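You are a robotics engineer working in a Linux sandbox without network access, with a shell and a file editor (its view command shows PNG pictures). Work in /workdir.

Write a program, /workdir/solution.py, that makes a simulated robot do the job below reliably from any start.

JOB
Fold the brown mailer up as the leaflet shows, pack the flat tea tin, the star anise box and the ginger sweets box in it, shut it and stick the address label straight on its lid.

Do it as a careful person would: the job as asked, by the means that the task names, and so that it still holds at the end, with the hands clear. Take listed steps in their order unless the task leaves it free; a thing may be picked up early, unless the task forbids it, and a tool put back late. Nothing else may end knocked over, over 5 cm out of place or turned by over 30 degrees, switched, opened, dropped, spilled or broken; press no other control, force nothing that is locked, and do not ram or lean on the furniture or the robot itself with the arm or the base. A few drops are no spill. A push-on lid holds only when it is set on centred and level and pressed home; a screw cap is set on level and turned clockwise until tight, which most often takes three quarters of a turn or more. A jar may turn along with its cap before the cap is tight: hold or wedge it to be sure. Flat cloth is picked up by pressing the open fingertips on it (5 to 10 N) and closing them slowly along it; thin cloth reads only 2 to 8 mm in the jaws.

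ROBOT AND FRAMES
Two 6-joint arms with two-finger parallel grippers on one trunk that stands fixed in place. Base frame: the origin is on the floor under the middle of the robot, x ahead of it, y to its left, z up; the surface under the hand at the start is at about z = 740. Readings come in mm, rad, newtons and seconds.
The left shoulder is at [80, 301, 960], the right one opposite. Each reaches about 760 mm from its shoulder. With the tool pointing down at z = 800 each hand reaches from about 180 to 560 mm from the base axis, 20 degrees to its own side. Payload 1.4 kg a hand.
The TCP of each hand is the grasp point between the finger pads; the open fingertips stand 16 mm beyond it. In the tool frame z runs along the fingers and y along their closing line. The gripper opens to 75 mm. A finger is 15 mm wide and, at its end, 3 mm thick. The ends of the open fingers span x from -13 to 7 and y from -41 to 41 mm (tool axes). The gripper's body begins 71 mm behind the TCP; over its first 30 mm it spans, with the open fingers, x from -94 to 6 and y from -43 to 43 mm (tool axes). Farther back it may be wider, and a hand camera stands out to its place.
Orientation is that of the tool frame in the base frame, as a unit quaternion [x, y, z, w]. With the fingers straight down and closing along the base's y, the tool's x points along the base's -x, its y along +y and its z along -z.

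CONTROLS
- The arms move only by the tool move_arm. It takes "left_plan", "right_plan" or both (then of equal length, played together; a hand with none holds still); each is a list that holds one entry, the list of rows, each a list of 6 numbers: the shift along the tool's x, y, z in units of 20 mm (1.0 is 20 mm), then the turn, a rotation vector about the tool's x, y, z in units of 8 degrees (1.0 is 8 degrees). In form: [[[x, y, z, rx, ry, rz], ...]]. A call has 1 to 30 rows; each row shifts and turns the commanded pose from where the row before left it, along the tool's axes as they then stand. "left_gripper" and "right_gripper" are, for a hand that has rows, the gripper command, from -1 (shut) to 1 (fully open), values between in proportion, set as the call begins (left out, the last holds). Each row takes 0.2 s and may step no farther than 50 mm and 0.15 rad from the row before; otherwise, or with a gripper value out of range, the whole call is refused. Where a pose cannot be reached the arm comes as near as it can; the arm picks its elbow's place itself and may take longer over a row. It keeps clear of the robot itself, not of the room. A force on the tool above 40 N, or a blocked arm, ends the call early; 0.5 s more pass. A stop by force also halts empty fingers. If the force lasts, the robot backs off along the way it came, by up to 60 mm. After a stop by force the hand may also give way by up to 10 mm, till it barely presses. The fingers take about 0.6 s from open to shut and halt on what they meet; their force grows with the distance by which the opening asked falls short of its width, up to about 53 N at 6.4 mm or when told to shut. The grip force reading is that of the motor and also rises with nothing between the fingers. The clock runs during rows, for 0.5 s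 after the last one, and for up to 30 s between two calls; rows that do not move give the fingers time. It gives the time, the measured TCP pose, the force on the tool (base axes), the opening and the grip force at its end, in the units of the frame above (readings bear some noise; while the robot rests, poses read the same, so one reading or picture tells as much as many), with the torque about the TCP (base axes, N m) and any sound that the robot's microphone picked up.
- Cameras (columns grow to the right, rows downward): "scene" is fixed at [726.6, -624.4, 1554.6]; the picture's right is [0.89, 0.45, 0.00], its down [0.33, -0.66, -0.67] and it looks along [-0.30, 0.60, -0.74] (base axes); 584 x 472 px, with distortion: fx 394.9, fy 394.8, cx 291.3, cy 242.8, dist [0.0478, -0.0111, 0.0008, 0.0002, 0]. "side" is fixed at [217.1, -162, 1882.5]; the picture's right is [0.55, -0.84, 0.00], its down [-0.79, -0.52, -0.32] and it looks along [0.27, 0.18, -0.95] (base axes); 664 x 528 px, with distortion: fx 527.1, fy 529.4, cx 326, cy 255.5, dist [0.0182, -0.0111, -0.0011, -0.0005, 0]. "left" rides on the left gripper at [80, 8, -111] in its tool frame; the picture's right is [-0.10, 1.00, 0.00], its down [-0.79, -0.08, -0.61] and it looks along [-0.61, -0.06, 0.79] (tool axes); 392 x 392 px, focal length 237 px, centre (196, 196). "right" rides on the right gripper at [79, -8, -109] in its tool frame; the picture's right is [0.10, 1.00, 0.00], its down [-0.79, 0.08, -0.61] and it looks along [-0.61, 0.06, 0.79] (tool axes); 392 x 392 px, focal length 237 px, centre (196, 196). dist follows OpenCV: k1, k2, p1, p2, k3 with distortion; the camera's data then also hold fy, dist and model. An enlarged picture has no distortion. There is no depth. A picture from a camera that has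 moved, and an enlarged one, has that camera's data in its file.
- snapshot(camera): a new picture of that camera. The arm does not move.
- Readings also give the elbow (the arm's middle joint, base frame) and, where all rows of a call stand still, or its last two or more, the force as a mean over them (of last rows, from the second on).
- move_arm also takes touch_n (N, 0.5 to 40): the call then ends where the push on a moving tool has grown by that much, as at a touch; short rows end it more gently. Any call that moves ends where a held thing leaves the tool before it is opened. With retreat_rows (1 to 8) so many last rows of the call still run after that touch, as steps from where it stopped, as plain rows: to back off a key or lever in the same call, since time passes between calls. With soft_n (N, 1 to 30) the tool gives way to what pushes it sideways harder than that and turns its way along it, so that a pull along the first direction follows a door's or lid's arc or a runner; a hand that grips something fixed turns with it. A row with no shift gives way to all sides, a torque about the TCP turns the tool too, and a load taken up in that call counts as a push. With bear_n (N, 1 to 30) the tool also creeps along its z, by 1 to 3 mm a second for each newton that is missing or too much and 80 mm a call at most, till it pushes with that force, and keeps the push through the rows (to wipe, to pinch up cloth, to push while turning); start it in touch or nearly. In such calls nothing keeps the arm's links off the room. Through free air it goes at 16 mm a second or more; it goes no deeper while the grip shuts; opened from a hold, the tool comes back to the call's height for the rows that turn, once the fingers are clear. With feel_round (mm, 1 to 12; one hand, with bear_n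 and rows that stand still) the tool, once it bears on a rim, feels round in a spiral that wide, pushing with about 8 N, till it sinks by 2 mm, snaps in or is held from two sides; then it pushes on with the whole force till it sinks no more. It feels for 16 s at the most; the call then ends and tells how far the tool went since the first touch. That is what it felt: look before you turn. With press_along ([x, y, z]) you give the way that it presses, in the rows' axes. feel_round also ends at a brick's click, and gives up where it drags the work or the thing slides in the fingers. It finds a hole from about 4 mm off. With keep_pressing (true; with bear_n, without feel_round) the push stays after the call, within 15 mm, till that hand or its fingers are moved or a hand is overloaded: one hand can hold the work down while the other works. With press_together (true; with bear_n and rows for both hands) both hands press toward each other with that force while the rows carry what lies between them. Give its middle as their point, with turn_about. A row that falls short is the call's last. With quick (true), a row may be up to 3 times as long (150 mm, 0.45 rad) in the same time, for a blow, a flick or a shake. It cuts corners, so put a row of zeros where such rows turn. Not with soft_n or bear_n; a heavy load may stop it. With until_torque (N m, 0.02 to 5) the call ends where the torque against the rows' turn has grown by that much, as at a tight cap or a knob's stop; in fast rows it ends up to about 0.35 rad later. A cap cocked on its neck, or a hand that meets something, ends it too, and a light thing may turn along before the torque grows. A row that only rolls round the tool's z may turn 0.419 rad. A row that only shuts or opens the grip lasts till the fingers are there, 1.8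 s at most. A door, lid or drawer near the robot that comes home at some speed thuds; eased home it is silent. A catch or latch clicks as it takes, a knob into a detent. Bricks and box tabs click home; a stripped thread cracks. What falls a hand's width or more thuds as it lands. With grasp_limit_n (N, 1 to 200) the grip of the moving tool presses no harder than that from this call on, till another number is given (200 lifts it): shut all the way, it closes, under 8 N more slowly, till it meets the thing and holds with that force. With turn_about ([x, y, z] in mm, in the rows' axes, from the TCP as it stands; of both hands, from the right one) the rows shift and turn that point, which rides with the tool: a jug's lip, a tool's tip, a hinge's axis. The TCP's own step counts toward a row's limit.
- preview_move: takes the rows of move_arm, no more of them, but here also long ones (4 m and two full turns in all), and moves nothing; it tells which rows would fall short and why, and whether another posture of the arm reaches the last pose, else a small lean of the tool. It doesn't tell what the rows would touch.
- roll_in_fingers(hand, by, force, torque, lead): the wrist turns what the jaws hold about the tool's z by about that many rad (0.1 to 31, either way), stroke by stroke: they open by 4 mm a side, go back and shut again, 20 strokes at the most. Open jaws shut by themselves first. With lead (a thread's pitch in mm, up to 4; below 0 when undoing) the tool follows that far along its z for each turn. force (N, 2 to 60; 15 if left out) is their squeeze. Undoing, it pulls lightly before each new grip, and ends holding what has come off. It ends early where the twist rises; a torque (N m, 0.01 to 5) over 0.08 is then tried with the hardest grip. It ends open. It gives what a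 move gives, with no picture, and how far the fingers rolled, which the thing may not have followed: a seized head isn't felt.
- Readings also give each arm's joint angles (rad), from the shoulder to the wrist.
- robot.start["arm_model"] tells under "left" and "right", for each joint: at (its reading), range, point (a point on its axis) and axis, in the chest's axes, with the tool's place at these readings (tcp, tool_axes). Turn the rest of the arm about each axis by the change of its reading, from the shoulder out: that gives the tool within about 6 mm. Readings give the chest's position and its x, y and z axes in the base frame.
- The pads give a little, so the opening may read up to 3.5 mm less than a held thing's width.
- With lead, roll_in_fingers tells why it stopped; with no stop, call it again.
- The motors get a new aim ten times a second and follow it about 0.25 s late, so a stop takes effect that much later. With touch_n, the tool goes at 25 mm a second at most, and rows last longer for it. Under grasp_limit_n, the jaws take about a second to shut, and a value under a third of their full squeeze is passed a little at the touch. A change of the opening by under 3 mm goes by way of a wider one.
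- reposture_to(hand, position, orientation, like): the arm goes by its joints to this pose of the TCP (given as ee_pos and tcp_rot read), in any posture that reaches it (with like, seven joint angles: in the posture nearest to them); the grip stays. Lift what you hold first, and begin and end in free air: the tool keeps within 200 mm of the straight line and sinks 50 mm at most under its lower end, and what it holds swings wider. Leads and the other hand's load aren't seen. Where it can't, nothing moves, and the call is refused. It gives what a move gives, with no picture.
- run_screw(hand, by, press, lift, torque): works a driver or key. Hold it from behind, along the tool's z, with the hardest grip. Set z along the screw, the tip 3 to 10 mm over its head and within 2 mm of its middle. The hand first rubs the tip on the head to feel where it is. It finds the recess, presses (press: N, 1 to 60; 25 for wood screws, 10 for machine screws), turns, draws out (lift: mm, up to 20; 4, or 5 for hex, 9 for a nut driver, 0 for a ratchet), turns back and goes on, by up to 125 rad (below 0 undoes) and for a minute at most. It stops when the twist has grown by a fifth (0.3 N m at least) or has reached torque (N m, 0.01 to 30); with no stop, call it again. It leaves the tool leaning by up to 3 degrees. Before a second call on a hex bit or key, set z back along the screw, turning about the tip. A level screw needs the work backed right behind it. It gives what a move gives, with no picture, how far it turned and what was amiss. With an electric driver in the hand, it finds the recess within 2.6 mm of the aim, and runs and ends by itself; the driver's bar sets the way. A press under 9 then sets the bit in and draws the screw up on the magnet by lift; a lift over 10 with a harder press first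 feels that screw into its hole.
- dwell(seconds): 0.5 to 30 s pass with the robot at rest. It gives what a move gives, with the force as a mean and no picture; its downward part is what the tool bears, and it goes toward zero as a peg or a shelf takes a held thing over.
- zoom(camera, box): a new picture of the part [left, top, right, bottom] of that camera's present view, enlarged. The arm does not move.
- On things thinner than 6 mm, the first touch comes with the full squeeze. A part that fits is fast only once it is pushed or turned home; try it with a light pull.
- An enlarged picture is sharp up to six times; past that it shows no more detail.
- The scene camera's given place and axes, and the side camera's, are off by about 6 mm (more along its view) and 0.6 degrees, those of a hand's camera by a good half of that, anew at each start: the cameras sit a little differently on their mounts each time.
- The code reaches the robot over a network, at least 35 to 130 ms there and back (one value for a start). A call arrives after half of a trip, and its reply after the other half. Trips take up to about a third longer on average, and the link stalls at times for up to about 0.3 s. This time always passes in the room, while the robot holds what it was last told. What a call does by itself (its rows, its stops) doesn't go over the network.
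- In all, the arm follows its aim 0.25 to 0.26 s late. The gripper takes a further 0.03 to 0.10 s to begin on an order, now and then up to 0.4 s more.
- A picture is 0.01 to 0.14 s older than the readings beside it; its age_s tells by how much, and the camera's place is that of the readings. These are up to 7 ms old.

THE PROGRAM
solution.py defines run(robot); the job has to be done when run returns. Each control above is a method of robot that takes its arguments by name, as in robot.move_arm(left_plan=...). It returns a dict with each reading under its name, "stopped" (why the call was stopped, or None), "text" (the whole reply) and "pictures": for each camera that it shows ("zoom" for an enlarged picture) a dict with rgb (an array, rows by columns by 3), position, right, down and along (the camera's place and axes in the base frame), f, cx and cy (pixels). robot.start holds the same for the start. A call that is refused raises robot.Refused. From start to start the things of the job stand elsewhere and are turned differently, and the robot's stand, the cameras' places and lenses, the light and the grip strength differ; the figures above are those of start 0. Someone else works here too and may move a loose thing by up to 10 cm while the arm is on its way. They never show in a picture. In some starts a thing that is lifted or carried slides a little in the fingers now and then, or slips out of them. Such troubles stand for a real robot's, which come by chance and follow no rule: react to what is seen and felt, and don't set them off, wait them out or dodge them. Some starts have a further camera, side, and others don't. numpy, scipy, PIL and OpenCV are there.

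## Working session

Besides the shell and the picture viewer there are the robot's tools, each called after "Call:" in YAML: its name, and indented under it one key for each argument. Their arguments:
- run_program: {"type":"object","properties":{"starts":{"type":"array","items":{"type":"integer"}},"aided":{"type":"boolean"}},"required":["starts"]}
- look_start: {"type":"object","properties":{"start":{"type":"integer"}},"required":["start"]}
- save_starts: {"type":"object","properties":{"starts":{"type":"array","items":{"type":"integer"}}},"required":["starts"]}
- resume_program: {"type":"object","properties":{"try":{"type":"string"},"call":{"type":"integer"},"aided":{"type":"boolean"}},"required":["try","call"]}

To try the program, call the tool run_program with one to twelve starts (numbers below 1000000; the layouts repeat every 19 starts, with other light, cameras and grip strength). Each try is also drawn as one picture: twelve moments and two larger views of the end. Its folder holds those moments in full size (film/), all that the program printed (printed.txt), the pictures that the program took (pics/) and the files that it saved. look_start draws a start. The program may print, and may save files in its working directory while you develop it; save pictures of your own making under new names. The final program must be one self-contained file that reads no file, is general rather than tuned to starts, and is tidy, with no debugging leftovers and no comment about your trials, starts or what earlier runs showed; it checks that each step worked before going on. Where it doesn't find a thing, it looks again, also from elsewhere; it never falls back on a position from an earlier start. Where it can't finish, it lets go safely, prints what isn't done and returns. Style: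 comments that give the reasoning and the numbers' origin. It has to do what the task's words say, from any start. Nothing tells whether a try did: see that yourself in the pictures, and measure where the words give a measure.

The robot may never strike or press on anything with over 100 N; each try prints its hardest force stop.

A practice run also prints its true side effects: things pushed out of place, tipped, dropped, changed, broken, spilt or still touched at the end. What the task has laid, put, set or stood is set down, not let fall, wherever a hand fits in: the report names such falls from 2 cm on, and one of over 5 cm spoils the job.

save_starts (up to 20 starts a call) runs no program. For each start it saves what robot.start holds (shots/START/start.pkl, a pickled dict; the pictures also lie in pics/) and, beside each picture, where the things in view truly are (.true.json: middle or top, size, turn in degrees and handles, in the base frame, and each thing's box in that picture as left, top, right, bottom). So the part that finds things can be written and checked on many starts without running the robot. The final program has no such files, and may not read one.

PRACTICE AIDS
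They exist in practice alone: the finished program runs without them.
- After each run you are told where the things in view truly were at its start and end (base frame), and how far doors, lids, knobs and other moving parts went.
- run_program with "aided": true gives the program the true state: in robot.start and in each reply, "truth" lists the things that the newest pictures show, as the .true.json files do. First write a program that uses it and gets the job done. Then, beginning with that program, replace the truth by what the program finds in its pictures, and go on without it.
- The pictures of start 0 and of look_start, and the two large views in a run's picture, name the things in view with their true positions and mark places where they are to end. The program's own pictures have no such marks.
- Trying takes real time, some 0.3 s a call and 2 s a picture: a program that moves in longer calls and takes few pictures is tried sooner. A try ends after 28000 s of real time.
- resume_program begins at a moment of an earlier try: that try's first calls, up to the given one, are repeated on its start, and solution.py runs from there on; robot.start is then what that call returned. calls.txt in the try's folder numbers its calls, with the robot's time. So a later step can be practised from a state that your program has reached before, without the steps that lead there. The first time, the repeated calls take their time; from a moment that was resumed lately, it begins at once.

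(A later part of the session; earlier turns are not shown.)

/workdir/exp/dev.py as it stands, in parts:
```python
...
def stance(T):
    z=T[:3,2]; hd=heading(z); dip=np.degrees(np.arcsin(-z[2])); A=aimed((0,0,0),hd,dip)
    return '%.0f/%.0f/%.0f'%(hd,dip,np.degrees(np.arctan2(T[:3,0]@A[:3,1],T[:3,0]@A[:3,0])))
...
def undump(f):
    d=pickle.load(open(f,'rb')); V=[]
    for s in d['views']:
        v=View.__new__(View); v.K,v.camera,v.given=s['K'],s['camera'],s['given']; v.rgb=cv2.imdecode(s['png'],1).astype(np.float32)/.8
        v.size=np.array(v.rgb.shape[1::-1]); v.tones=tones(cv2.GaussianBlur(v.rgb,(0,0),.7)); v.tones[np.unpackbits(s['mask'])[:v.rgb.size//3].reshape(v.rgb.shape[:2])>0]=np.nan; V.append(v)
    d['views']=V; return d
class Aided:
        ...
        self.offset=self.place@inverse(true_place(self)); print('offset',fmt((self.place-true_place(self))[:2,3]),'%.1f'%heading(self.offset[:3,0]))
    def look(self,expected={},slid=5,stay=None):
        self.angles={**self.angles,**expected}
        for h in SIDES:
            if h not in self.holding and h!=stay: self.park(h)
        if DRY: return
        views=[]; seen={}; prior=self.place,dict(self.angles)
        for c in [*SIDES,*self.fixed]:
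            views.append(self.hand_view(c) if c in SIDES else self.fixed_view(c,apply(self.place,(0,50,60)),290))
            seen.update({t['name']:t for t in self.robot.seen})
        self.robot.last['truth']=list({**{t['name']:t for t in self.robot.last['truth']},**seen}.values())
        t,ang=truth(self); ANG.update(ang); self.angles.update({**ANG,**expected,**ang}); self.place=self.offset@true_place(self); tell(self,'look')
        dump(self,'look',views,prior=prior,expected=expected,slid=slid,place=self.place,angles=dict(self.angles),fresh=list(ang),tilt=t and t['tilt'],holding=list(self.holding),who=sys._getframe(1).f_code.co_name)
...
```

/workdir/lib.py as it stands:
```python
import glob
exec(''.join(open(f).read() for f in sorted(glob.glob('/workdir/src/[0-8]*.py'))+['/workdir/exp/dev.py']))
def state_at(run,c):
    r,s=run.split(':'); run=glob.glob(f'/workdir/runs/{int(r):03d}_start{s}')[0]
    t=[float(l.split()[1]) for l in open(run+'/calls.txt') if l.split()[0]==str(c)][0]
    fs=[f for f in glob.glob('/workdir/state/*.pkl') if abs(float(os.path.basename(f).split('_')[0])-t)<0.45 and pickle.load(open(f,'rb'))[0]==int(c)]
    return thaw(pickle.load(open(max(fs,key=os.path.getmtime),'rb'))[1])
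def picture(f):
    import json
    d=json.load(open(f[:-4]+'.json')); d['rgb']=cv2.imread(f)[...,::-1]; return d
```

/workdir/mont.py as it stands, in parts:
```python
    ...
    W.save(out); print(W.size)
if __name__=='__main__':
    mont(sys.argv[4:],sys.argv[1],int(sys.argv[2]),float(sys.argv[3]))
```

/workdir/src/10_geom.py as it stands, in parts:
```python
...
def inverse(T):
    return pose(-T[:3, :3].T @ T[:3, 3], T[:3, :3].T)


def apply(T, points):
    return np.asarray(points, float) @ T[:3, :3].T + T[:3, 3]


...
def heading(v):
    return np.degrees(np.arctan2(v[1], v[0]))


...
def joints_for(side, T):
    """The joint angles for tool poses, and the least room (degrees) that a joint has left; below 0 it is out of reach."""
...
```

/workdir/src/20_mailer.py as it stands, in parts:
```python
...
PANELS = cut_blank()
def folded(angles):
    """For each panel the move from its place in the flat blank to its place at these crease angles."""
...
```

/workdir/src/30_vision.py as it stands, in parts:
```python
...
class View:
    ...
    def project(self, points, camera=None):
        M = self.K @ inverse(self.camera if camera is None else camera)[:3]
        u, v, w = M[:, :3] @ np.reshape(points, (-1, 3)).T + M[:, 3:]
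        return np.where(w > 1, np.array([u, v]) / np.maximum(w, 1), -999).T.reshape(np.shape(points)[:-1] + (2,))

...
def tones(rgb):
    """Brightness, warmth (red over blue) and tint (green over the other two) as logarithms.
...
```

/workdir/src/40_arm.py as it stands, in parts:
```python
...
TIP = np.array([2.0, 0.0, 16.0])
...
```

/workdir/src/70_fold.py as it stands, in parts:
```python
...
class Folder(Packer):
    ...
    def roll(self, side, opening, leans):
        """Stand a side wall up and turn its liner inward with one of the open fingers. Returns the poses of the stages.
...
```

```bash
cd /workdir; cat runs/052_start39/log.txt | cut -c1-190
```

```text
tag 231737-8606 hold 1 creep 20.0
    blank [51.9 10.1]
offset -8,4 -0.0
    found star a err 1,-1,0 sh 76,64,72,25
    found ginger err 0,-2,0 sh 80,65,74,71
    found flat t err 0,-0,1 sh 82,54,40,0
    found feeder err 0,-1,-0 sh 88,61,85,0
    found leafle at 660,-300,-110 sh 32,21,24,35
#84 look: box 340,54,741 y-105
#85 == get_bearings t=178:
    found flat t err 1,1,-0 sh 83
    found flat t err 2,-1,-1 sh 90
#95 gripped: |l tip -450,-138,29 err 1,-1,-1 F -0,1,-3 op 51.5
    found flat t err 3,-0,-0 sh 96
    found star a err 1,-0,0 sh 97
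#106 gripped: |l tip -348,-35,27 err -1,-0,-2 F 1,1,-3 op 45.0
    found star a err 1,0,-0 sh 98
    found ginger err 1,1,1 sh 91
#117 gripped: |l tip -275,129,26 err -1,-1,-2 F -2,6,-4 op 47.4
    found ginger err 1,-1,0 sh 95
#139 look: box 413,79,742 y-88
#156 look: box 428,85,742 y-84
#157 == lay_out t=308:
#168 look: box 428,84,742 y-84 Lwing=9
    l fold the left wing cost max 1.6 at 2, mean 1.0
#175 swept: box 407,81,787 y-85 tilt50 back=8 front=50 Lwall=2 Lwing=25 lid=4 Rwall=2 |l tip -119,73,217 err -3,0,-5 F -2,5,-2
    l fold the flap cost max 4.5 at 0, mean 2.3
#185 look: box 427,82,746 y-85 tilt5 back=-0 front=21 Lwall=1 Lwing=12 lid=1
    l fold the flap cost max 1.8 at 1, mean 0.7
#189 swept: box 430,81,741 y-87 back=107 lid=8 Rwall=0 |l tip -65,-5,185 err -3,0,-2 F -2,6,-1
#195 look: back=46 lid=1
    l fold the front cost max 3.2 at 0, mean 0.6
#201 swept: front=107 |l tip -70,-42,64 err -4,-10,-6 F 3,0,-1
#207 look: front=54
#213 swept: box 432,81,741 y-87 back=45 front=141 LFear=-6 RFear=-7 |l tip 3,-15,34 err -3,2,10 F -2,-11,16
#220 look: box 432,82,741 y-87 front=86 LFear=-7
#227 swept: LBear=-8 Lwing=10 lid=6 RBear=-9 |l tip -61,-9,50 err 8,7,17 F -3,5,11
#234 look: box 429,83,742 y-86 back=87 front=82 LBear=-26 lid=2 RBear=-12
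#235 == raise_walls t=554:
    l hold the front wall cost max 1.6 at 0, mean 1.6
#244 look: box 427,82,742 y-87 back=84 front=90 LBear=-12
#247 swept: box 425,83,742 y-87 back=74 RBear=140 |r tip 62,40,36 err 3,1,-2 F 3,-3,3
#254 look: box 426,83,742 y-87 RBear=83
#257 swept: box 429,86,742 y-86 RFear=140 |r tip 62,-28,28 err 3,4,-2 F 0,4,-0
#264 look: box 428,85,742 y-86 RFear=84
#269 look: box 419,99,742 y-81 tilt1 back=75
    r hold the front wall cost max 2.2 at 3, mean 2.0
#279 look: box 420,99,742 y-81 lid=1 Rliner=1 Rrim=1 Rwall=13
#282 swept: box 419,98,742 y-81 LBear=143 |l tip -62,41,40 err -2,-3,1 F -1,-2,-1
#289 look: box 420,97,742 y-81 LBear=84
#292 swept: box 424,96,742 y-82 LFear=146 |l tip -62,-31,27 err -3,0,-3 F -1,2,-2
#299 look: box 423,97,742 y-82 LFear=88
#304 look: box 418,102,742 y-81 back=76
#305 == turn_ears_in t=770:
#308 swept: box 417,103,742 y-81 LBear=88 LFear=89 Lliner=6 Lrim=7 Lwall=86 |l tip -92,-13,130 err -1,-1,-2 F -2,4,-1
#314 look: box 417,103,742 y-80 LBear=84 LFear=88 Lliner=1 Lrim=1 Lwall=39
#317 swept: box 417,103,744 y-80 tilt2 back=92 front=92 lid=9 Rwall=7 |l tip -62,32,195 err -0,0,-1 F -2,4,-1
#323 look: box 417,103,742 y-80 back=88 front=90 lid=2 Rwall=8
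#326 roll: LBear=90 LFear=90 Lliner=11 Lrim=13 Lwall=90 |l tip -99,-11,97 err -4,1,-2 F -4,-2,0 op 60.1
#327 roll: box 417,102,742 y-80 Lliner=14 Lrim=38 |l tip -83,-11,87 err -1,2,2 F -4,-4,2 op 60.1
#328 roll: Lrim=58 |l tip -76,-11,75 err 2,4,5 F -0,-0,5 op 60.1
#329 roll: Lliner=12 Lrim=81 Lwall=89 |l tip -76,-11,61 err 5,5,5 F -1,-2,4 op 60.1
#330 roll: LBear=89 Lliner=21 Lrim=94 Lwall=88 |l tip -82,-11,52 err 5,4,4 F -2,-3,4 op 60.1
#331 roll: Lliner=31 Lrim=98 |l tip -85,-12,47 err 8,3,2 F 0,0,5 op 60.5
#332 roll: box 417,103,742 y-80 back=86 Lliner=30 |l tip -74,-12,47 err 2,1,2 F 1,1,3 op 43.1
#333 roll: box 417,102,742 y-81 LBear=90 Lliner=48 Lwall=89 |l tip -80,-10,41 err 1,2,3 F -0,-0,4 op 32.2
#334 roll: Lliner=61 |l tip -83,-10,32 err 3,3,2 F 0,-3,1 op 25.4
#336 roll: Lliner=66 Lrim=96 |l tip -84,-10,28 err 4,3,6 F 1,-6,20 op 22.6
#337 roll: Lliner=71 Lrim=93 |l tip -84,-8,24 err 6,5,7 F -0,-7,21 op 22.6
#338 roll: |l tip -84,-7,21 err 9,6,9 F -0,-9,25 op 23.2
#341 roll: box 414,107,745 y-80 tilt1 Lliner=85 Lrim=83 |l tip -90,-9,30 err 1,-3,-0 F 2,1,-2 op 19.8
#342 wiped: box 414,104,741 y-80 |l tip -88,-9,20 err 9,11,8 F 0,-3,14 op 20.1
#345 roll: box 414,108,745 y-80 tilt1 front=91 Lliner=106 Lrim=70 |l tip -93,-9,28 err -2,-3,-2 F -2,-4,-3 op 12.4
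  #346 heard: click, click
#346 wiped: box 412,104,742 y-80 Lliner=100 Lrim=80 Lwall=90 |l tip -92,-11,18 err 7,16,10 F -2,-4,19 op 9.0
#351 look: box 413,104,742 y-80 Lliner=99
#352 == fold_left t=872:
#361 look: box 419,101,742 y-81
#364 swept: front=90 Rliner=6 Rrim=7 Rwall=86 |r tip 91,-10,129 err 2,1,-2 F 2,-6,3
#370 look: RFear=86 Rliner=1 Rrim=1
#373 roll: RFear=90 Rliner=10 Rrim=12 Rwall=90 |r tip 99,-7,97 err 5,3,-3 F 2,-6,1 op 59.5
#374 roll: RBear=90 Rliner=13 Rrim=36 |r tip 84,-7,87 err 2,5,3 F 4,-3,1 op 59.5
#375 roll: Rrim=56 |r tip 76,-7,75 err -2,6,5 F 4,-5,4 op 59.8
#376 roll: Rliner=12 Rrim=84 Rwall=87 |r tip 78,-7,61 err -3,7,5 F 1,-3,2 op 59.8
#377 roll: Rliner=27 Rrim=89 |r tip 83,-7,52 err -5,7,5 F 1,-3,4 op 59.8
#378 roll: Rliner=42 |r tip 88,-6,48 err -6,7,3 F 2,-3,2 op 59.8
#379 roll: box 419,100,742 y-81 Rliner=37 Rrim=92 |r tip 75,-8,46 err -1,4,1 F 5,-5,1 op 45.3
#380 roll: Rliner=45 Rrim=98 Rwall=90 |r tip 80,-7,39 err -1,4,2 F -3,3,2 op 34.1
#381 roll: box 419,101,741 y-81 Rliner=62 |r tip 85,-7,31 err -1,5,2 F -1,-0,3 op 23.6
#383 roll: Rliner=67 Rrim=96 |r tip 86,-8,28 err -2,3,6 F -2,0,11 op 22.3
#384 roll: |r tip 86,-8,25 err -5,4,9 F -1,-3,18 op 22.6
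#385 roll: |r tip 86,-7,23 err -7,4,12 F -0,-5,21 op 22.9
#388 roll: box 420,99,742 y-81 Rliner=73 Rrim=91 |r tip 87,-6,28 err -3,0,-2 F -3,3,-0 op 21.7
#389 wiped: box 420,100,742 y-81 |r tip 88,-7,22 err -9,11,11 F -1,-4,15 op 22.3
#392 roll: box 420,99,743 y-81 tilt1 Rliner=85 Rrim=83 |r tip 89,-5,28 err -2,1,-2 F -0,-2,-0 op 19.2
#393 wiped: box 420,99,742 y-81 Lliner=100 Rliner=86 |r tip 89,-7,19 err -11,17,13 F 1,-3,19 op 19.5
#396 roll: box 420,98,743 y-81 tilt1 Rliner=108 Rrim=70 |r tip 92,-5,28 err 1,1,-2 F 2,-5,0 op 10.8
  #397 heard: click, click
#397 wiped: box 419,98,742 y-82 Rliner=100 Rrim=80 |r tip 94,-9,17 err -8,21,16 F 1,-4,22 op 9.0
#402 look: box 419,99,742 y-82 Rliner=99
#410 look: box 419,102,742 y-81
#417 look: Lliner=99
#418 == fold_right t=978:
    l set the ginger sweets box down cost max 2.2 at 0, mean 2.2
    found ginger err 1,0,0 sh 89
#423 gripped: |l tip -326,96,29 err -0,-3,-3 F 1,1,-2 op 47.7
    found ginger err 3,1,-2 sh 52
    l set the star anise box down cost max 3.6 at 0, mean 3.6
    found star a err 1,-0,-1 sh 93
#434 gripped: |l tip -342,-21,28 err -1,-2,-2 F -1,0,-3 op 44.6
    found star a err 1,-0,1 sh 66
    found flat t err 2,-2,-0 sh 90
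    found flat t err 2,0,0 sh 89
#447 gripped: |l tip -226,228,27 err -1,-3,-4 F 0,7,-3 op 51.5
    found flat t err -1,1,-1 sh 57
#458 look: lid=1
#459 == pack_goods t=1049:
    l hold the front wall cost max 1.6 at 0, mean 1.6
#466 look: box 418,101,741 y-81
#469 swept: box 419,102,742 y-81 lid=-4 Rwing=148 |r tip 50,42,134 err 4,-1,-4 F 2,-5,1
#476 look: box 419,103,741 y-81 back=88 Rwing=88
    r hold the front wall cost max 1.6 at 0, mean 1.6
#486 look: box 420,103,741 y-81 lid=-1
#490 swept: box 421,102,741 y-81 Lwing=135 lid=-4 |l tip -48,31,133 err -2,-3,-2 F -1,-2,0
#498 look: Lwing=80
#505 look: lid=-0
#509 swept: box 421,103,742 y-81 tilt1 flap=75 lid=2 |r tip 36,28,194 err -2,5,19 F 3,-2,7 op 1.9
#518 look: box 423,105,741 y-82 flap=41
#523 swept: back=91 flap=103 Lliner=93 Lrim=87 Lwing=83 lid=22 |l tip 2,31,164 err 6,-21,8 F -1,-3,10 op 62.0
#525 swept: flap=117 Lwing=80 lid=18 |l tip 2,28,157 err 5,-17,10 F -2,-9,6 op 41.9
#527 swept: box 422,104,741 y-82 flap=135 Lwing=84 lid=25 |l tip 2,5,129 err 8,16,11 F 1,5,3 op 42.2
#529 swept: box 420,105,741 y-82 flap=133 Lwing=89 lid=64 |l tip 2,-23,86 err 6,7,12 F 0,1,3 op 41.9
#531 swept: box 418,105,741 y-82 flap=109 lid=69 |l tip -0,-34,87 err 5,7,7 F 2,2,3 op 51.8
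#533 swept: flap=103 lid=72 |l tip -0,-41,86 err 5,9,5 F -1,-2,2 op 67.9
#544 look: flap=88 lid=91 Rwing=89
#545 == shut t=1258:
    found feeder err 0,0,-1 sh 90
    r take the label cost max 7.4 at 0, mean 1.1
#549 label: |r tip 444,-210,71 err -1,-6,-4 F -2,-4,-2 op 32.2
#550 label: |r tip 447,-200,90 err -0,-3,-2 F 2,0,-2 op 24.2
#551 label: |r tip 447,-202,94 err 2,2,1 F -1,2,1 op 8.4
#552 label: |r tip 446,-205,93 err 2,3,1 F -0,0,0 op 0.3
#553 label: |r tip 450,-185,166 err 1,1,-1 F 1,-2,-2 op 0.3
#554 label: |r tip 21,-7,149 err 1,2,-2 F -6,4,-0 op 0.3
#555 label: |r tip 22,-27,80 err 2,2,-3 F 3,-1,3 op 0.3
#571 look: box 416,105,741 y-82
#572 == stick_label t=1334:
#573 == end t=1335: box 416,105,741 y-82 back=91 flap=88 front=89 LBear=90 LFear=90 Lliner=92 Lrim=87 Lwall=90 Lwing=89 lid=91 RBear=90 RFear=90 Rliner=99 Rrim=81 Rwall=90 Rwing=89
```

```bash
cd /workdir; for s in 41 50; do echo "=== $s"; sed -n '/== turn_ears_in/,$p' runs/052_start$s/log.txt | grep -v 'found\|gripped' | cut -c1-170 | awk '/roll:/{n++; if(n%3) next} {print}'; done
```

```text
=== 41
#316 == turn_ears_in t=720:
#319 swept: LBear=88 LFear=89 Lliner=6 Lrim=7 Lwall=86 |l tip -92,-12,131 err -2,-1,-1 F -2,3,-3
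#325 look: LBear=86 LFear=88 Lliner=1 Lrim=1 Lwall=39
#328 swept: box 403,113,744 y-80 tilt2 back=92 front=92 lid=9 Rwall=9 |l tip -62,32,195 err 0,2,-1 F -1,7,0
#334 look: box 403,113,742 y-81 back=86 front=89 lid=2
#339 roll: Lrim=58 |l tip -76,-10,75 err 3,5,5 F -1,-3,2 op 60.3
#342 roll: box 403,113,742 y-80 Lliner=29 |l tip -85,-10,48 err 9,5,3 F -1,-1,2 op 60.4
#345 roll: Lliner=61 Lwall=89 |l tip -84,-9,33 err 2,4,3 F 1,-0,4 op 24.5
#348 roll: box 404,113,741 y-81 |l tip -84,-4,20 err 9,9,8 F 1,-6,21 op 24.8
#352 wiped: box 400,114,741 y-80 Lliner=84 Lrim=84 |l tip -88,-8,21 err 8,12,9 F -1,-4,15 op 20.7
  #356 heard: click, click
#356 wiped: box 398,114,742 y-80 Lliner=99 Lrim=81 |l tip -92,-10,18 err 7,17,10 F -1,-2,14 op 9.2
#361 look: Lliner=98
#362 == fold_left t=803: box 398,114,742 y-81
#371 look: box 405,111,742 y-81
#374 swept: box 405,110,742 y-81 Rliner=5 Rrim=6 Rwall=86 |r tip 91,-11,131 err 2,-0,-1 F 3,-5,1
#380 look: box 405,111,742 y-81 Rliner=1 Rrim=1
#383 roll: box 405,112,742 y-81 Lwall=90 RFear=90 Rliner=10 Rrim=12 Rwall=90 |r tip 98,-8,98 err 4,2,-2 F 4,-4,0 op 59.5
#386 roll: Rliner=12 Rrim=82 Rwall=88 |r tip 76,-9,61 err -5,5,5 F 4,-5,3 op 59.7
#389 roll: box 405,110,742 y-81 Rliner=33 Rrim=96 |r tip 74,-9,46 err -3,2,1 F -2,4,1 op 44.8
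#392 roll: Rliner=66 Rrim=96 |r tip 84,-8,28 err -5,3,6 F -3,2,9 op 22.7
#397 roll: box 406,110,743 y-81 tilt1 Rliner=76 Rrim=89 |r tip 86,-6,30 err -5,-0,-0 F -3,2,-1 op 21.1
#398 wiped: box 406,110,742 y-81 Lliner=99 |r tip 86,-7,23 err -10,10,12 F -2,-2,17 op 21.4
#402 wiped: box 405,110,742 y-81 Rliner=90 Rrim=80 |r tip 88,-9,20 err -12,15,14 F 2,-4,17 op 18.3
  #406 heard: click, click
#406 wiped: box 405,109,742 y-81 Rliner=100 Rrim=80 |r tip 92,-11,18 err -10,19,16 F 1,-2,24 op 8.9
#411 look: Rliner=99
#419 look: box 404,112,742 y-81
#426 look: Lliner=98
#427 == fold_right t=891:
    l set the ginger sweets box down cost max 2.2 at 0, mean 2.2
    l set the star anise box down cost max 3.1 at 0, mean 3.1
#465 look: lid=-1
#466 == pack_goods t=964:
    l hold the front wall cost max 1.6 at 0, mean 1.6
#473 look: box 403,112,742 y-81
#476 swept: box 403,114,741 y-80 lid=-4 Rwing=149 |r tip 48,43,138 err 2,-3,-1 F 3,-4,0
#483 look: back=89 front=90 Rwing=88
    r hold the front wall cost max 1.6 at 0, mean 1.6
#493 look: box 403,115,742 y-80 lid=-1
#497 swept: box 403,114,741 y-80 Lwing=142 lid=-3 |l tip -46,31,134 err 1,-4,-2 F -1,-3,1
#504 look: box 404,114,741 y-80 Lwing=84
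#511 look: lid=-1
#515 swept: box 408,117,742 y-79 flap=73 lid=3 |r tip 35,24,193 err -3,3,19 F 1,-1,8 op 2.1
#524 look: box 407,117,741 y-80 flap=40 lid=2
#529 swept: box 409,117,741 y-80 back=91 flap=41 Lwing=87 lid=29 |l tip -1,46,157 err 3,-2,2 F 0,-2,2 op 62.1
#531 swept: box 404,117,741 y-80 Lwing=84 lid=23 |l tip -3,43,146 err 1,1,-1 F -1,-6,-0 op 42.0
#533 swept: box 336,103,741 y-69 Lwing=86 lid=25 |l tip -4,-10,118 err 2,3,2 F 0,4,1 op 42.0
#535 swept: flap=40 Lwing=89 lid=69 |l tip 4,-17,95 err 9,14,23 F -1,-0,8 op 41.6
#537 swept: box 319,96,741 y-68 lid=59 |l tip 4,-24,93 err 10,18,15 F -1,1,5 op 50.8
#539 swept: box 295,89,741 y-69 lid=54 |l tip 5,-35,89 err 10,17,11 F -2,1,6 op 68.1
#550 look: box 258,80,741 y-66 Lwing=88 lid=35
#551 == shut t=1124:
    r take the label cost max 60.3 at 6, mean 14.0
TROUBLE stick_label the right hand has no room to take the label ['take_label', 'best', 'checked']
#554 == end t=1130: box 258,80,741 y-66 back=91 flap=40 front=90 LBear=90 LFear=90 Lliner=98 Lrim=81 Lwall=90 Lwing=88 lid=35 RBear=90 RFear=90 Rliner=99 Rrim=80 Rwall=90
=== 50
#315 == turn_ears_in t=778:
#318 swept: LBear=88 LFear=89 Lliner=6 Lrim=6 Lwall=86 |l tip -91,-10,133 err -1,1,2 F -2,1,0
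#324 look: LBear=82 LFear=86 Lliner=1 Lrim=1 Lwall=40
#327 swept: box 417,108,744 y-80 tilt2 back=92 front=92 LFear=88 lid=8 Rwall=11 |l tip -62,33,199 err -0,3,2 F -1,7,0
#333 look: box 417,108,742 y-80 back=87 front=90 LFear=86 lid=2
#338 roll: Lrim=54 |l tip -75,-9,78 err 4,6,8 F -0,-1,5 op 60.5
#341 roll: LBear=89 Lliner=44 Lrim=82 |l tip -85,-9,51 err 8,6,6 F -1,-2,2 op 60.5
#344 roll: Lliner=64 Lrim=96 |l tip -84,-7,35 err 2,6,6 F 1,-1,4 op 23.0
#348 roll: |l tip -86,-5,22 err 8,8,10 F 0,-8,20 op 21.9
#352 wiped: box 414,109,741 y-80 |l tip -88,-8,22 err 8,12,10 F -2,-4,15 op 19.6
  #356 heard: click, click
#356 wiped: box 412,109,742 y-80 Lliner=99 Lrim=81 |l tip -93,-10,20 err 7,17,12 F -0,-3,18 op 9.2
#361 look: box 413,109,742 y-80
#362 == fold_left t=877:
#371 look: box 420,145,742 y-97
    r fold the right liner cost max 2.1 at 0, mean 0.4
#374 swept: box 420,144,742 y-97 Rliner=6 Rrim=7 Rwall=88 |r tip 89,-11,133 err 1,-0,-1 F 5,-2,1
#380 look: box 420,145,742 y-97 Rliner=1 Rrim=1
#383 roll: box 420,146,742 y-97 Lwall=90 RFear=90 Rliner=10 Rrim=12 Rwall=90 |r tip 97,-8,99 err 4,1,-3 F 2,-1,-3 op 59.8
#386 roll: RBear=89 Rliner=12 Rrim=83 Rwall=87 |r tip 75,-8,62 err -9,4,7 F 4,-1,2 op 60.0
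#389 roll: box 421,146,742 y-97 Rliner=40 Rrim=88 Rwall=88 |r tip 73,-8,47 err -4,1,2 F -5,4,0 op 48.1
#393 roll: Rliner=68 |r tip 84,-8,30 err -5,2,8 F -3,0,9 op 21.6
#398 roll: Rliner=73 Rrim=91 |r tip 84,-6,30 err -7,-0,-0 F -6,2,-0 op 21.4
#399 wiped: |r tip 85,-8,23 err -13,7,12 F 3,-4,15 op 21.6
#403 wiped: box 420,145,742 y-97 Rliner=84 Rrim=83 |r tip 86,-9,21 err -15,10,15 F 4,-3,20 op 19.1
  #407 heard: click, click
#407 wiped: box 420,145,742 y-97 Rliner=99 Rrim=82 |r tip 91,-9,19 err -14,13,17 F 2,-3,21 op 9.2
#412 look: box 421,145,742 y-97 Rliner=98
#420 look: box 422,106,742 y-81
#427 look:
#428 == fold_right t=987:
    l set the ginger sweets box down cost max 2.1 at 0, mean 2.1
    l set the star anise box down cost max 2.9 at 0, mean 2.9
#466 look:
#467 == pack_goods t=1057:
    l hold the front wall cost max 1.6 at 0, mean 1.6
#474 look:
#477 swept: box 421,109,742 y-80 lid=-6 Rwing=152 |r tip 44,41,138 err -2,-4,-1 F 3,-9,2
#484 look: back=90 Rwing=91
    r hold the front wall cost max 1.6 at 0, mean 1.6
#494 look: lid=-1
#497 swept: box 422,108,741 y-81 front=90 Lwing=139 lid=-4 |l tip -47,30,137 err -2,-2,2 F -0,-4,1
#504 look: Lwing=83
#511 look: lid=-1
#515 swept: box 422,108,743 y-81 tilt1 flap=74 lid=1 |r tip 32,20,194 err -6,2,20 F 1,-0,5 op 2.1
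#524 look: box 423,110,741 y-82 flap=40 lid=0
#529 swept: box 441,109,741 y-80 flap=84 Lliner=98 Lwing=86 lid=27 |l tip -0,33,163 err 4,-14,8 F -2,-6,5 op 61.9
#531 swept: box 457,112,741 y-82 flap=87 |l tip 0,34,156 err 3,-6,9 F 0,-5,4 op 41.9
#533 swept: flap=64 Lwing=88 lid=58 |l tip -4,-15,119 err 2,1,4 F 2,5,1 op 41.4
#535 swept: box 458,112,741 y-82 flap=62 lid=80 |l tip -4,-32,75 err 0,1,5 F 0,2,0 op 41.4
#537 swept: flap=48 lid=79 |l tip -3,-39,83 err 2,5,7 F 1,-2,-0 op 50.6
#539 swept: box 459,112,741 y-82 lid=80 |l tip -3,-46,83 err 2,8,7 F 1,1,1 op 67.9
#550 look: box 461,111,741 y-81 flap=38 lid=56
#551 == shut t=1260:
    r take the label cost max 22.4 at 7, mean 3.0
TROUBLE stick_label the right hand has no room to take the label ['take_label', 'best', 'checked']
#554 == end t=1265: box 461,111,741 y-81 back=91 flap=38 front=91 LBear=90 LFear=90 Lliner=98 Lrim=81 Lwall=90 Lwing=88 lid=56 RBear=90 RFear=90 Rliner=98 Rrim=82 Rwall=9
```

```bash
cd /workdir; grep -a 'FRIC\|unreach' runs/052_start49/log.txt; echo; sed -n '/== lay_out/,$p' runs/052_start56/log.txt | cut -c1-170; echo; tail -12 runs/052_start47/log.txt | cut -c1-220
```

```text
FRIC star 80 0 0 6 -20 tip [-13.   -7.2  -0.1] 755.6 F [2.6 1.9 8.2] good [-12.   -5.1]
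FRIC star 46 0 0 6 -20 tip [-16.4  -8.6  -0.4] 757.6 F [4.1 1.1 3.6] good [-14.   -7.1]
FRIC star 46 0 0 4 20 tip [17.1  9.   0.5] 758.2 F [-1.8 -1.2  7.4] good [21.   9.1]
FRIC star 46 0 20 6 -20 tip [-17.7  -8.7  -0.2] 757.7 F [3.6 2.7 3.4] good [-14.   -7.1]
FRIC star 80 0 20 6 30 tip [30.9 16.   0.4] 756.4 F [-4.6 -3.7  2.6] good [30.9 15.1]
unreachable ginger sweets box 46 0
unreachable ginger sweets box 46 0
FRIC ging 46 90 0 8 -20 tip [-18.6  -1.9  -0.7] 753.5 F [ 5.9 -0.7  4.5] good [-17.    1.9]
unreachable ginger sweets box 50 0

#221 == lay_out t=429:
#232 look: box 419,118,742 y-83 Lwing=12
#239 swept: box 397,113,788 y-84 tilt51 back=8 front=50 Lwing=28 lid=4 |l tip -114,72,222 err 2,2,-1 F -2,6,-1
    l fold the flap cost max 5.0 at 0, mean 2.7
#249 look: box 419,115,747 y-84 tilt5 back=-0 front=21 Lwing=14 lid=1
    l fold the flap cost max 3.5 at 1, mean 0.8
#253 swept: box 421,111,741 y-88 back=107 lid=7 |l tip -60,-3,189 err 2,2,3 F -2,5,-1
#259 look: back=46 lid=1
    l fold the front cost max 3.0 at 0, mean 0.5
#265 swept: front=106 |l tip -65,-41,67 err -2,-6,-1 F -1,-5,2
#271 look: front=52
#277 swept: box 426,112,741 y-90 back=44 front=140 LFear=-4 RFear=-6 |l tip 5,-12,39 err 5,10,15 F 0,-6,12
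#284 look: front=84 LFear=-1 RFear=-1
#291 swept: box 426,113,741 y-90 LBear=-7 Lwing=12 lid=6 RBear=-8 |l tip -61,-8,51 err 9,9,17 F -2,2,11
#298 look: box 421,114,742 y-88 back=86 front=81 LBear=-24 Lwing=10 lid=2 RBear=-10
#299 == raise_walls t=676:
    l hold the front wall cost max 1.6 at 0, mean 1.6
#308 look: box 422,115,742 y-88 back=84 front=90 LBear=-10
#311 swept: box 404,125,741 y-84 back=92 front=95 lid=-3 RBear=43 |r tip 68,53,40 err 9,13,2 F 10,-1,4
#318 look: box 417,114,743 y-88 tilt1 back=86 front=91 lid=-1 RBear=29 Rwing=-1
#321 swept: box 424,119,742 y-87 back=83 front=90 RBear=23 RFear=149 |r tip 59,-30,33 err 0,2,4 F 3,-2,3
#328 look: RFear=89
#333 look: box 406,108,742 y-82 back=64 Rwall=11
    r hold the front wall cost max 2.2 at 3, mean 2.0
#343 look: box 407,108,742 y-82 back=65 Rliner=1 Rrim=1
#346 swept: box 397,105,742 y-81 back=98 front=92 LBear=14 RBear=20 Rwall=-1 |l tip -60,62,52 err 0,11,11 F -5,0,7
#353 look: box 401,109,742 y-81 back=86 front=90 LBear=8 RBear=18 Rwall=4
#356 swept: box 411,106,742 y-82 tilt1 back=83 LBear=6 LFear=149 |l tip -59,-27,31 err -0,5,2 F -4,3,-2
#363 look: box 410,106,742 y-82 LFear=89
#368 look: box 405,115,749 y-81 tilt4 back=64 Rwall=6
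#369 == turn_ears_in t=883: box 405,115,748 y-81 tilt4
    l fold the left liner cost max 97.3 at 0, mean 14.0
TROUBLE fold_left the left hand has no room to fold the left liner ['raise_side', 'crease', 'sweep', 'stroke', 'checked']
#370 == end t=886: box 405,115,748 y-81 tilt4 back=64 front=91 LBear=6 LFear=89 Lwing=10 RBear=18 RFear=89 Rwall=6 Rwing=-1

#169 look: box 409,84,742 y-79
#170 == lay_out t=314:
#181 look: Lwing=11
  #186 right hand out of reach, approached as far as the arm can: row 9 (row 9: the arm would meet the robot's body; short by 4.0 mm and 0.017 rad)
#188 swept: box 387,78,788 y-81 tilt51 back=8 front=50 Lwing=27 lid=4 |l tip -116,72,220 err 1,2,-3 F -2,6,-1
    l fold the flap cost max 2.7 at 0, mean 1.8
  #193 right hand out of reach, approached as far as the arm can: row 3 (row 3: the arm would meet the robot's body; short by 11.0 mm and 0.0 rad)
  #194 right hand out of reach, approached as far as the arm can: row 1 (row 1: the arm would meet the robot's body; short by 16.0 mm and 0.105 rad)
  #195 right hand out of reach, approached as far as the arm can: row 1 (row 1: the arm would meet the robot's body; short by 17.0 mm and 0.105 rad)
  #196 right hand out of reach, approached as far as the arm can: row 1 (row 1: the arm would meet the robot's body; short by 16.0 mm and 0.105 rad)
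TROUBLE raise_walls the right hand found no way to [292. -64. 997.] ['fold_back', 'look', 'park', 'aim_camera', 'travel']
#197 == end t=395: box 407,80,755 y-80 tilt13 front=15 Lwing=14
```

```bash
cd /workdir; grep -av 'FRIC\|unreach' runs/052_start49/log.txt | cut -c1-200 | head -50; cat st.py; tail -30 runs/052_start49/calls.txt | cut -c1-100
```

```text
tag 231738-2630 hold 1 creep 20.0
    blank [ 2.5 33.1]
offset -7,11 0.2
    found star a err 0,-2,1 sh 28,58,75,32
    found ginger err 1,-1,1 sh 61,64,28,62
    found flat t err 1,-1,2 sh 70,39,2,86
    found feeder err -0,0,0 sh 94,59,82,83
    found leafle at 734,-323,-87 sh 45,16,20,30
#87 look: box 459,90,742 y-118
#133 == get_bearings t=246:
    found ginger err 1,1,2 sh 66
    found ginger err 2,1,2 sh 67
    found ginger err 2,0,3 sh 66
    found ginger err 2,1,2 sh 64
    found ginger err 1,0,3 sh 66
    found ginger err 1,1,3 sh 66
    found ginger err 2,1,4 sh 66
TROUBLE lay_out the ginger sweets box could not be picked up ['clear_table', 'transfer', 'take']
#169 == end t=363: box 459,90,742 y-118
"""st.py RUN side calls... : aim vs reading from saved states"""
import sys
exec(open('lib.py').read())
run=glob.glob(f'runs/{int(sys.argv[1].split(":")[0]):03d}_*'+('t'+sys.argv[1].split(":")[1] if ':' in sys.argv[1] else ''))[0]; side=sys.argv[2]
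for c in sys.argv[3:]:
    t=[float(l.split()[1]) for l in open(run+'/calls.txt') if l.split()[0]==c][0]
    fs=[f for f in glob.glob('state/*.pkl') if abs(float(os.path.basename(f).split('_')[0])-t)<0.45 and pickle.load(open(f,'rb'))[0]==int(c)]
    n,st=pickle.load(open(max(fs,key=os.path.getmtime),'rb')); st=thaw(st); a=st['arms'][side]; B=inverse(st['place'])
    print(c,'tip',apply(B@a.pose,TIP),'goal',apply(B@a.goal,TIP),'q',np.degrees(joints_for(side,a.aim)[0]),'dq',np.degrees(joints_for(side,a.read)[0]-joints_for(side,a.aim)[0]),a.force)
140 269.8 s move_arm
141 274.2 s move_arm
142 278.0 s move_arm
143 278.1 s snapshot
144 284.0 s move_arm
145 286.4 s move_arm
146 290.8 s move_arm
147 294.7 s move_arm
148 294.8 s snapshot
149 300.8 s move_arm
150 303.2 s move_arm
151 307.6 s move_arm
152 311.4 s move_arm
153 311.5 s snapshot
154 317.5 s move_arm
155 319.9 s move_arm
156 324.3 s move_arm
157 328.2 s move_arm
158 328.3 s snapshot
159 334.1 s move_arm
160 336.5 s move_arm
161 340.9 s move_arm
162 344.9 s move_arm
163 345.0 s snapshot
164 350.8 s move_arm
165 353.2 s move_arm
166 357.6 s move_arm
167 361.4 s move_arm
168 361.5 s snapshot
169 362.8 s dwell
```

```bash
cd /workdir; cat > /tmp/a.py <<'E'
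exec(open('lib.py').read())
for c in (134,135,136,137,139,140,141):
    st=state_at('52:49',c); a=st['arms']['left']; G=st['things']['ginger sweets box']
    print(c,'tip',apply(a.pose,TIP),'in good',apply(inverse(G)@a.pose,TIP),'goal',apply(a.goal,TIP),stance(a.pose),np.degrees(joints_for('left',a.aim)[0]),a.force,G[:2,3],heading(G[:3,0]))
E
python3 /tmp/a.py; ls runs/052_start49/ runs/052_start49/film
```

```text
134 tip [710.  317.2 779.9] in good [-12.7 -29.7  39.9] goal [710. 318. 781.] 0/43/-180 [ 1.3 66.  55.8 10.8 -2.1  1.7] [-2.1  0.2 -0.2] [735.4 337.2] -28.75643423610281
135 tip [713.3 317.2 757.2] in good [ -9.8 -28.1  17.2] goal [696.  317.7 740.2] 0/42/-180 [ 1.3 69.2 56.9 10.  -2.1  1.7] [ 1.7 -0.3  4.2] [735.4 337.2] -28.75643423610281
136 tip [591.2 316.5 779.2] in good [-11.3 -29.8  39.2] goal [590. 318. 781.] 0/43/180 [  1.6  41.5 104.2 -13.   -2.3   1.5] [-2.5 -0.9 -1.4] [615.4 337.2] -28.75643423610281
137 tip [351.9 349.3 981.8] in good [-236.8 -116.1  241.8] goal [349.9 350.8 980.2] -4/56/-179 [ 12.1 -16.1 118.3  44.6 -10.5 -11.5] [ 2.5 -1.   1.2] [615.4 337.2] -28.75643423610281
139 tip [709.4 318.4 782.1] in good [-14.8 -29.5  42.1] goal [711.2 318.1 781. ] -0/43/-180 [ 1.3 66.3 55.1 11.2 -2.1  1.7] [-10.2   0.2   2.5] [736. 338.] -27.129920615153495
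140 tip [713.7 318.1 757.3] in good [-10.8 -27.9  17.3] goal [697.2 317.8 740.1] 0/42/-180 [ 1.3 69.5 56.2 10.4 -2.1  1.7] [1.6 0.6 5.4] [736. 338.] -27.129920615153495
141 tip [590.4 316.5 779.8] in good [-13.  -30.8  39.8] goal [591.2 318.1 781. ] 0/43/180 [  1.6  41.7 103.8 -12.9  -2.3   1.4] [ 2.4 -0.6 -2.1] [616. 338.] -27.129920615153495
runs/052_start49/:
calls.txt
film
film.png
log.txt
pics
printed.txt
solution.py

runs/052_start49/film:
00_0s.png
01_34s.png
02_61s.png
03_96s.png
04_146s.png
05_204s.png
06_212s.png
07_226s.png
08_235s.png
09_278s.png
10_311s.png
11_363s.png
```

View /workdir/runs/052_start49/film/10_311s.png

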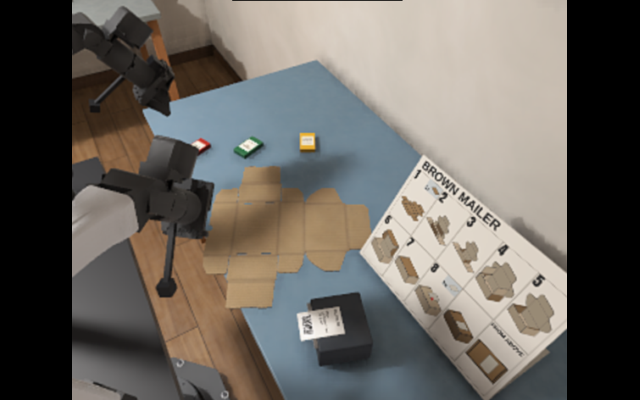

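```bash
cd /workdir; ls looks | sed 's/_.*//' | sort | uniq -c; du -sh looks; cat > sheet.py <<'E'
"""sheet.py out files... : views with true model overlay"""
import sys
exec(open('/workdir/lib.py').read())
def overlay(v,place,angles,col=(0,255,0),im=None,S=1):
    if im is None:
        im=np.clip(v.rgb,0,255).astype(np.uint8)[...,::-1].copy(); m=np.isnan(v.tones[...,0]); im[m]=(im[m]*.6+np.array([60,0,60])).astype(np.uint8)
        im=cv2.resize(im,None,fx=S,fy=S,interpolation=cv2.INTER_LINEAR)
    if place is None: return im
    for n,M in folded(angles).items():
        o=np.array(PANELS[n][3]); p=v.project(apply(place@M,np.c_[o,np.full(len(o),1.4)]))
        for a,b in zip(p,np.roll(p,-1,0)):
            if a[0]>-900 and b[0]>-900 and abs(a).max()<5000 and abs(b).max()<5000: cv2.line(im,tuple(((a+.5)*S*8-4).astype(int)),tuple(((b+.5)*S*8-4).astype(int)),col,1,cv2.LINE_AA,3)
    return im
def row(ims,H,W,text=''):
    r=np.hstack([cv2.resize(i,(int(i.shape[1]*H/i.shape[0]),H),interpolation=cv2.INTER_AREA) for i in ims]); r=np.pad(r,((0,0),(0,max(W-r.shape[1],0)),(0,0)))[:,:W].copy()
    cv2.putText(r,text,(3,13),0,.45,(0,255,255),1); return r
if __name__=='__main__':
    R=[]
    for f in sys.argv[2:]:
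        d=undump(f); R.append(row([overlay(v,None,None) for v in d['views']],210,950,f[-13:-9]+' '+d['who']+' '+','.join(map(short,d['expected']))+' h:'+','.join(d['holding'])))
    if len(R)%2: R.append(R[0]*0)
    cv2.imwrite(sys.argv[1],np.vstack([np.hstack(R[i:i+2]) for i in range(0,len(R),2)]))
E
F=(looks/231737-8606*look.pkl); echo ${#F[@]}; python3 sheet.py v/s1.png ${F[@]:2:14}; python3 sheet.py v/s2.png ${F[@]:16:4} ${F[@]:21:1} ${F[@]:23:20}
```

```text
     25 231650-1048
     14 231650-1446
      1 231650-1553
      3 231650-2630
     28 231650-3252
     24 231650-5071
     27 231651-2754
     24 231651-8606
     37 231737-1446
     29 231737-2754
     24 231737-3252
     36 231737-8606
     36 231738-1048
      7 231738-1553
      3 231738-2630
371M	looks
34
```

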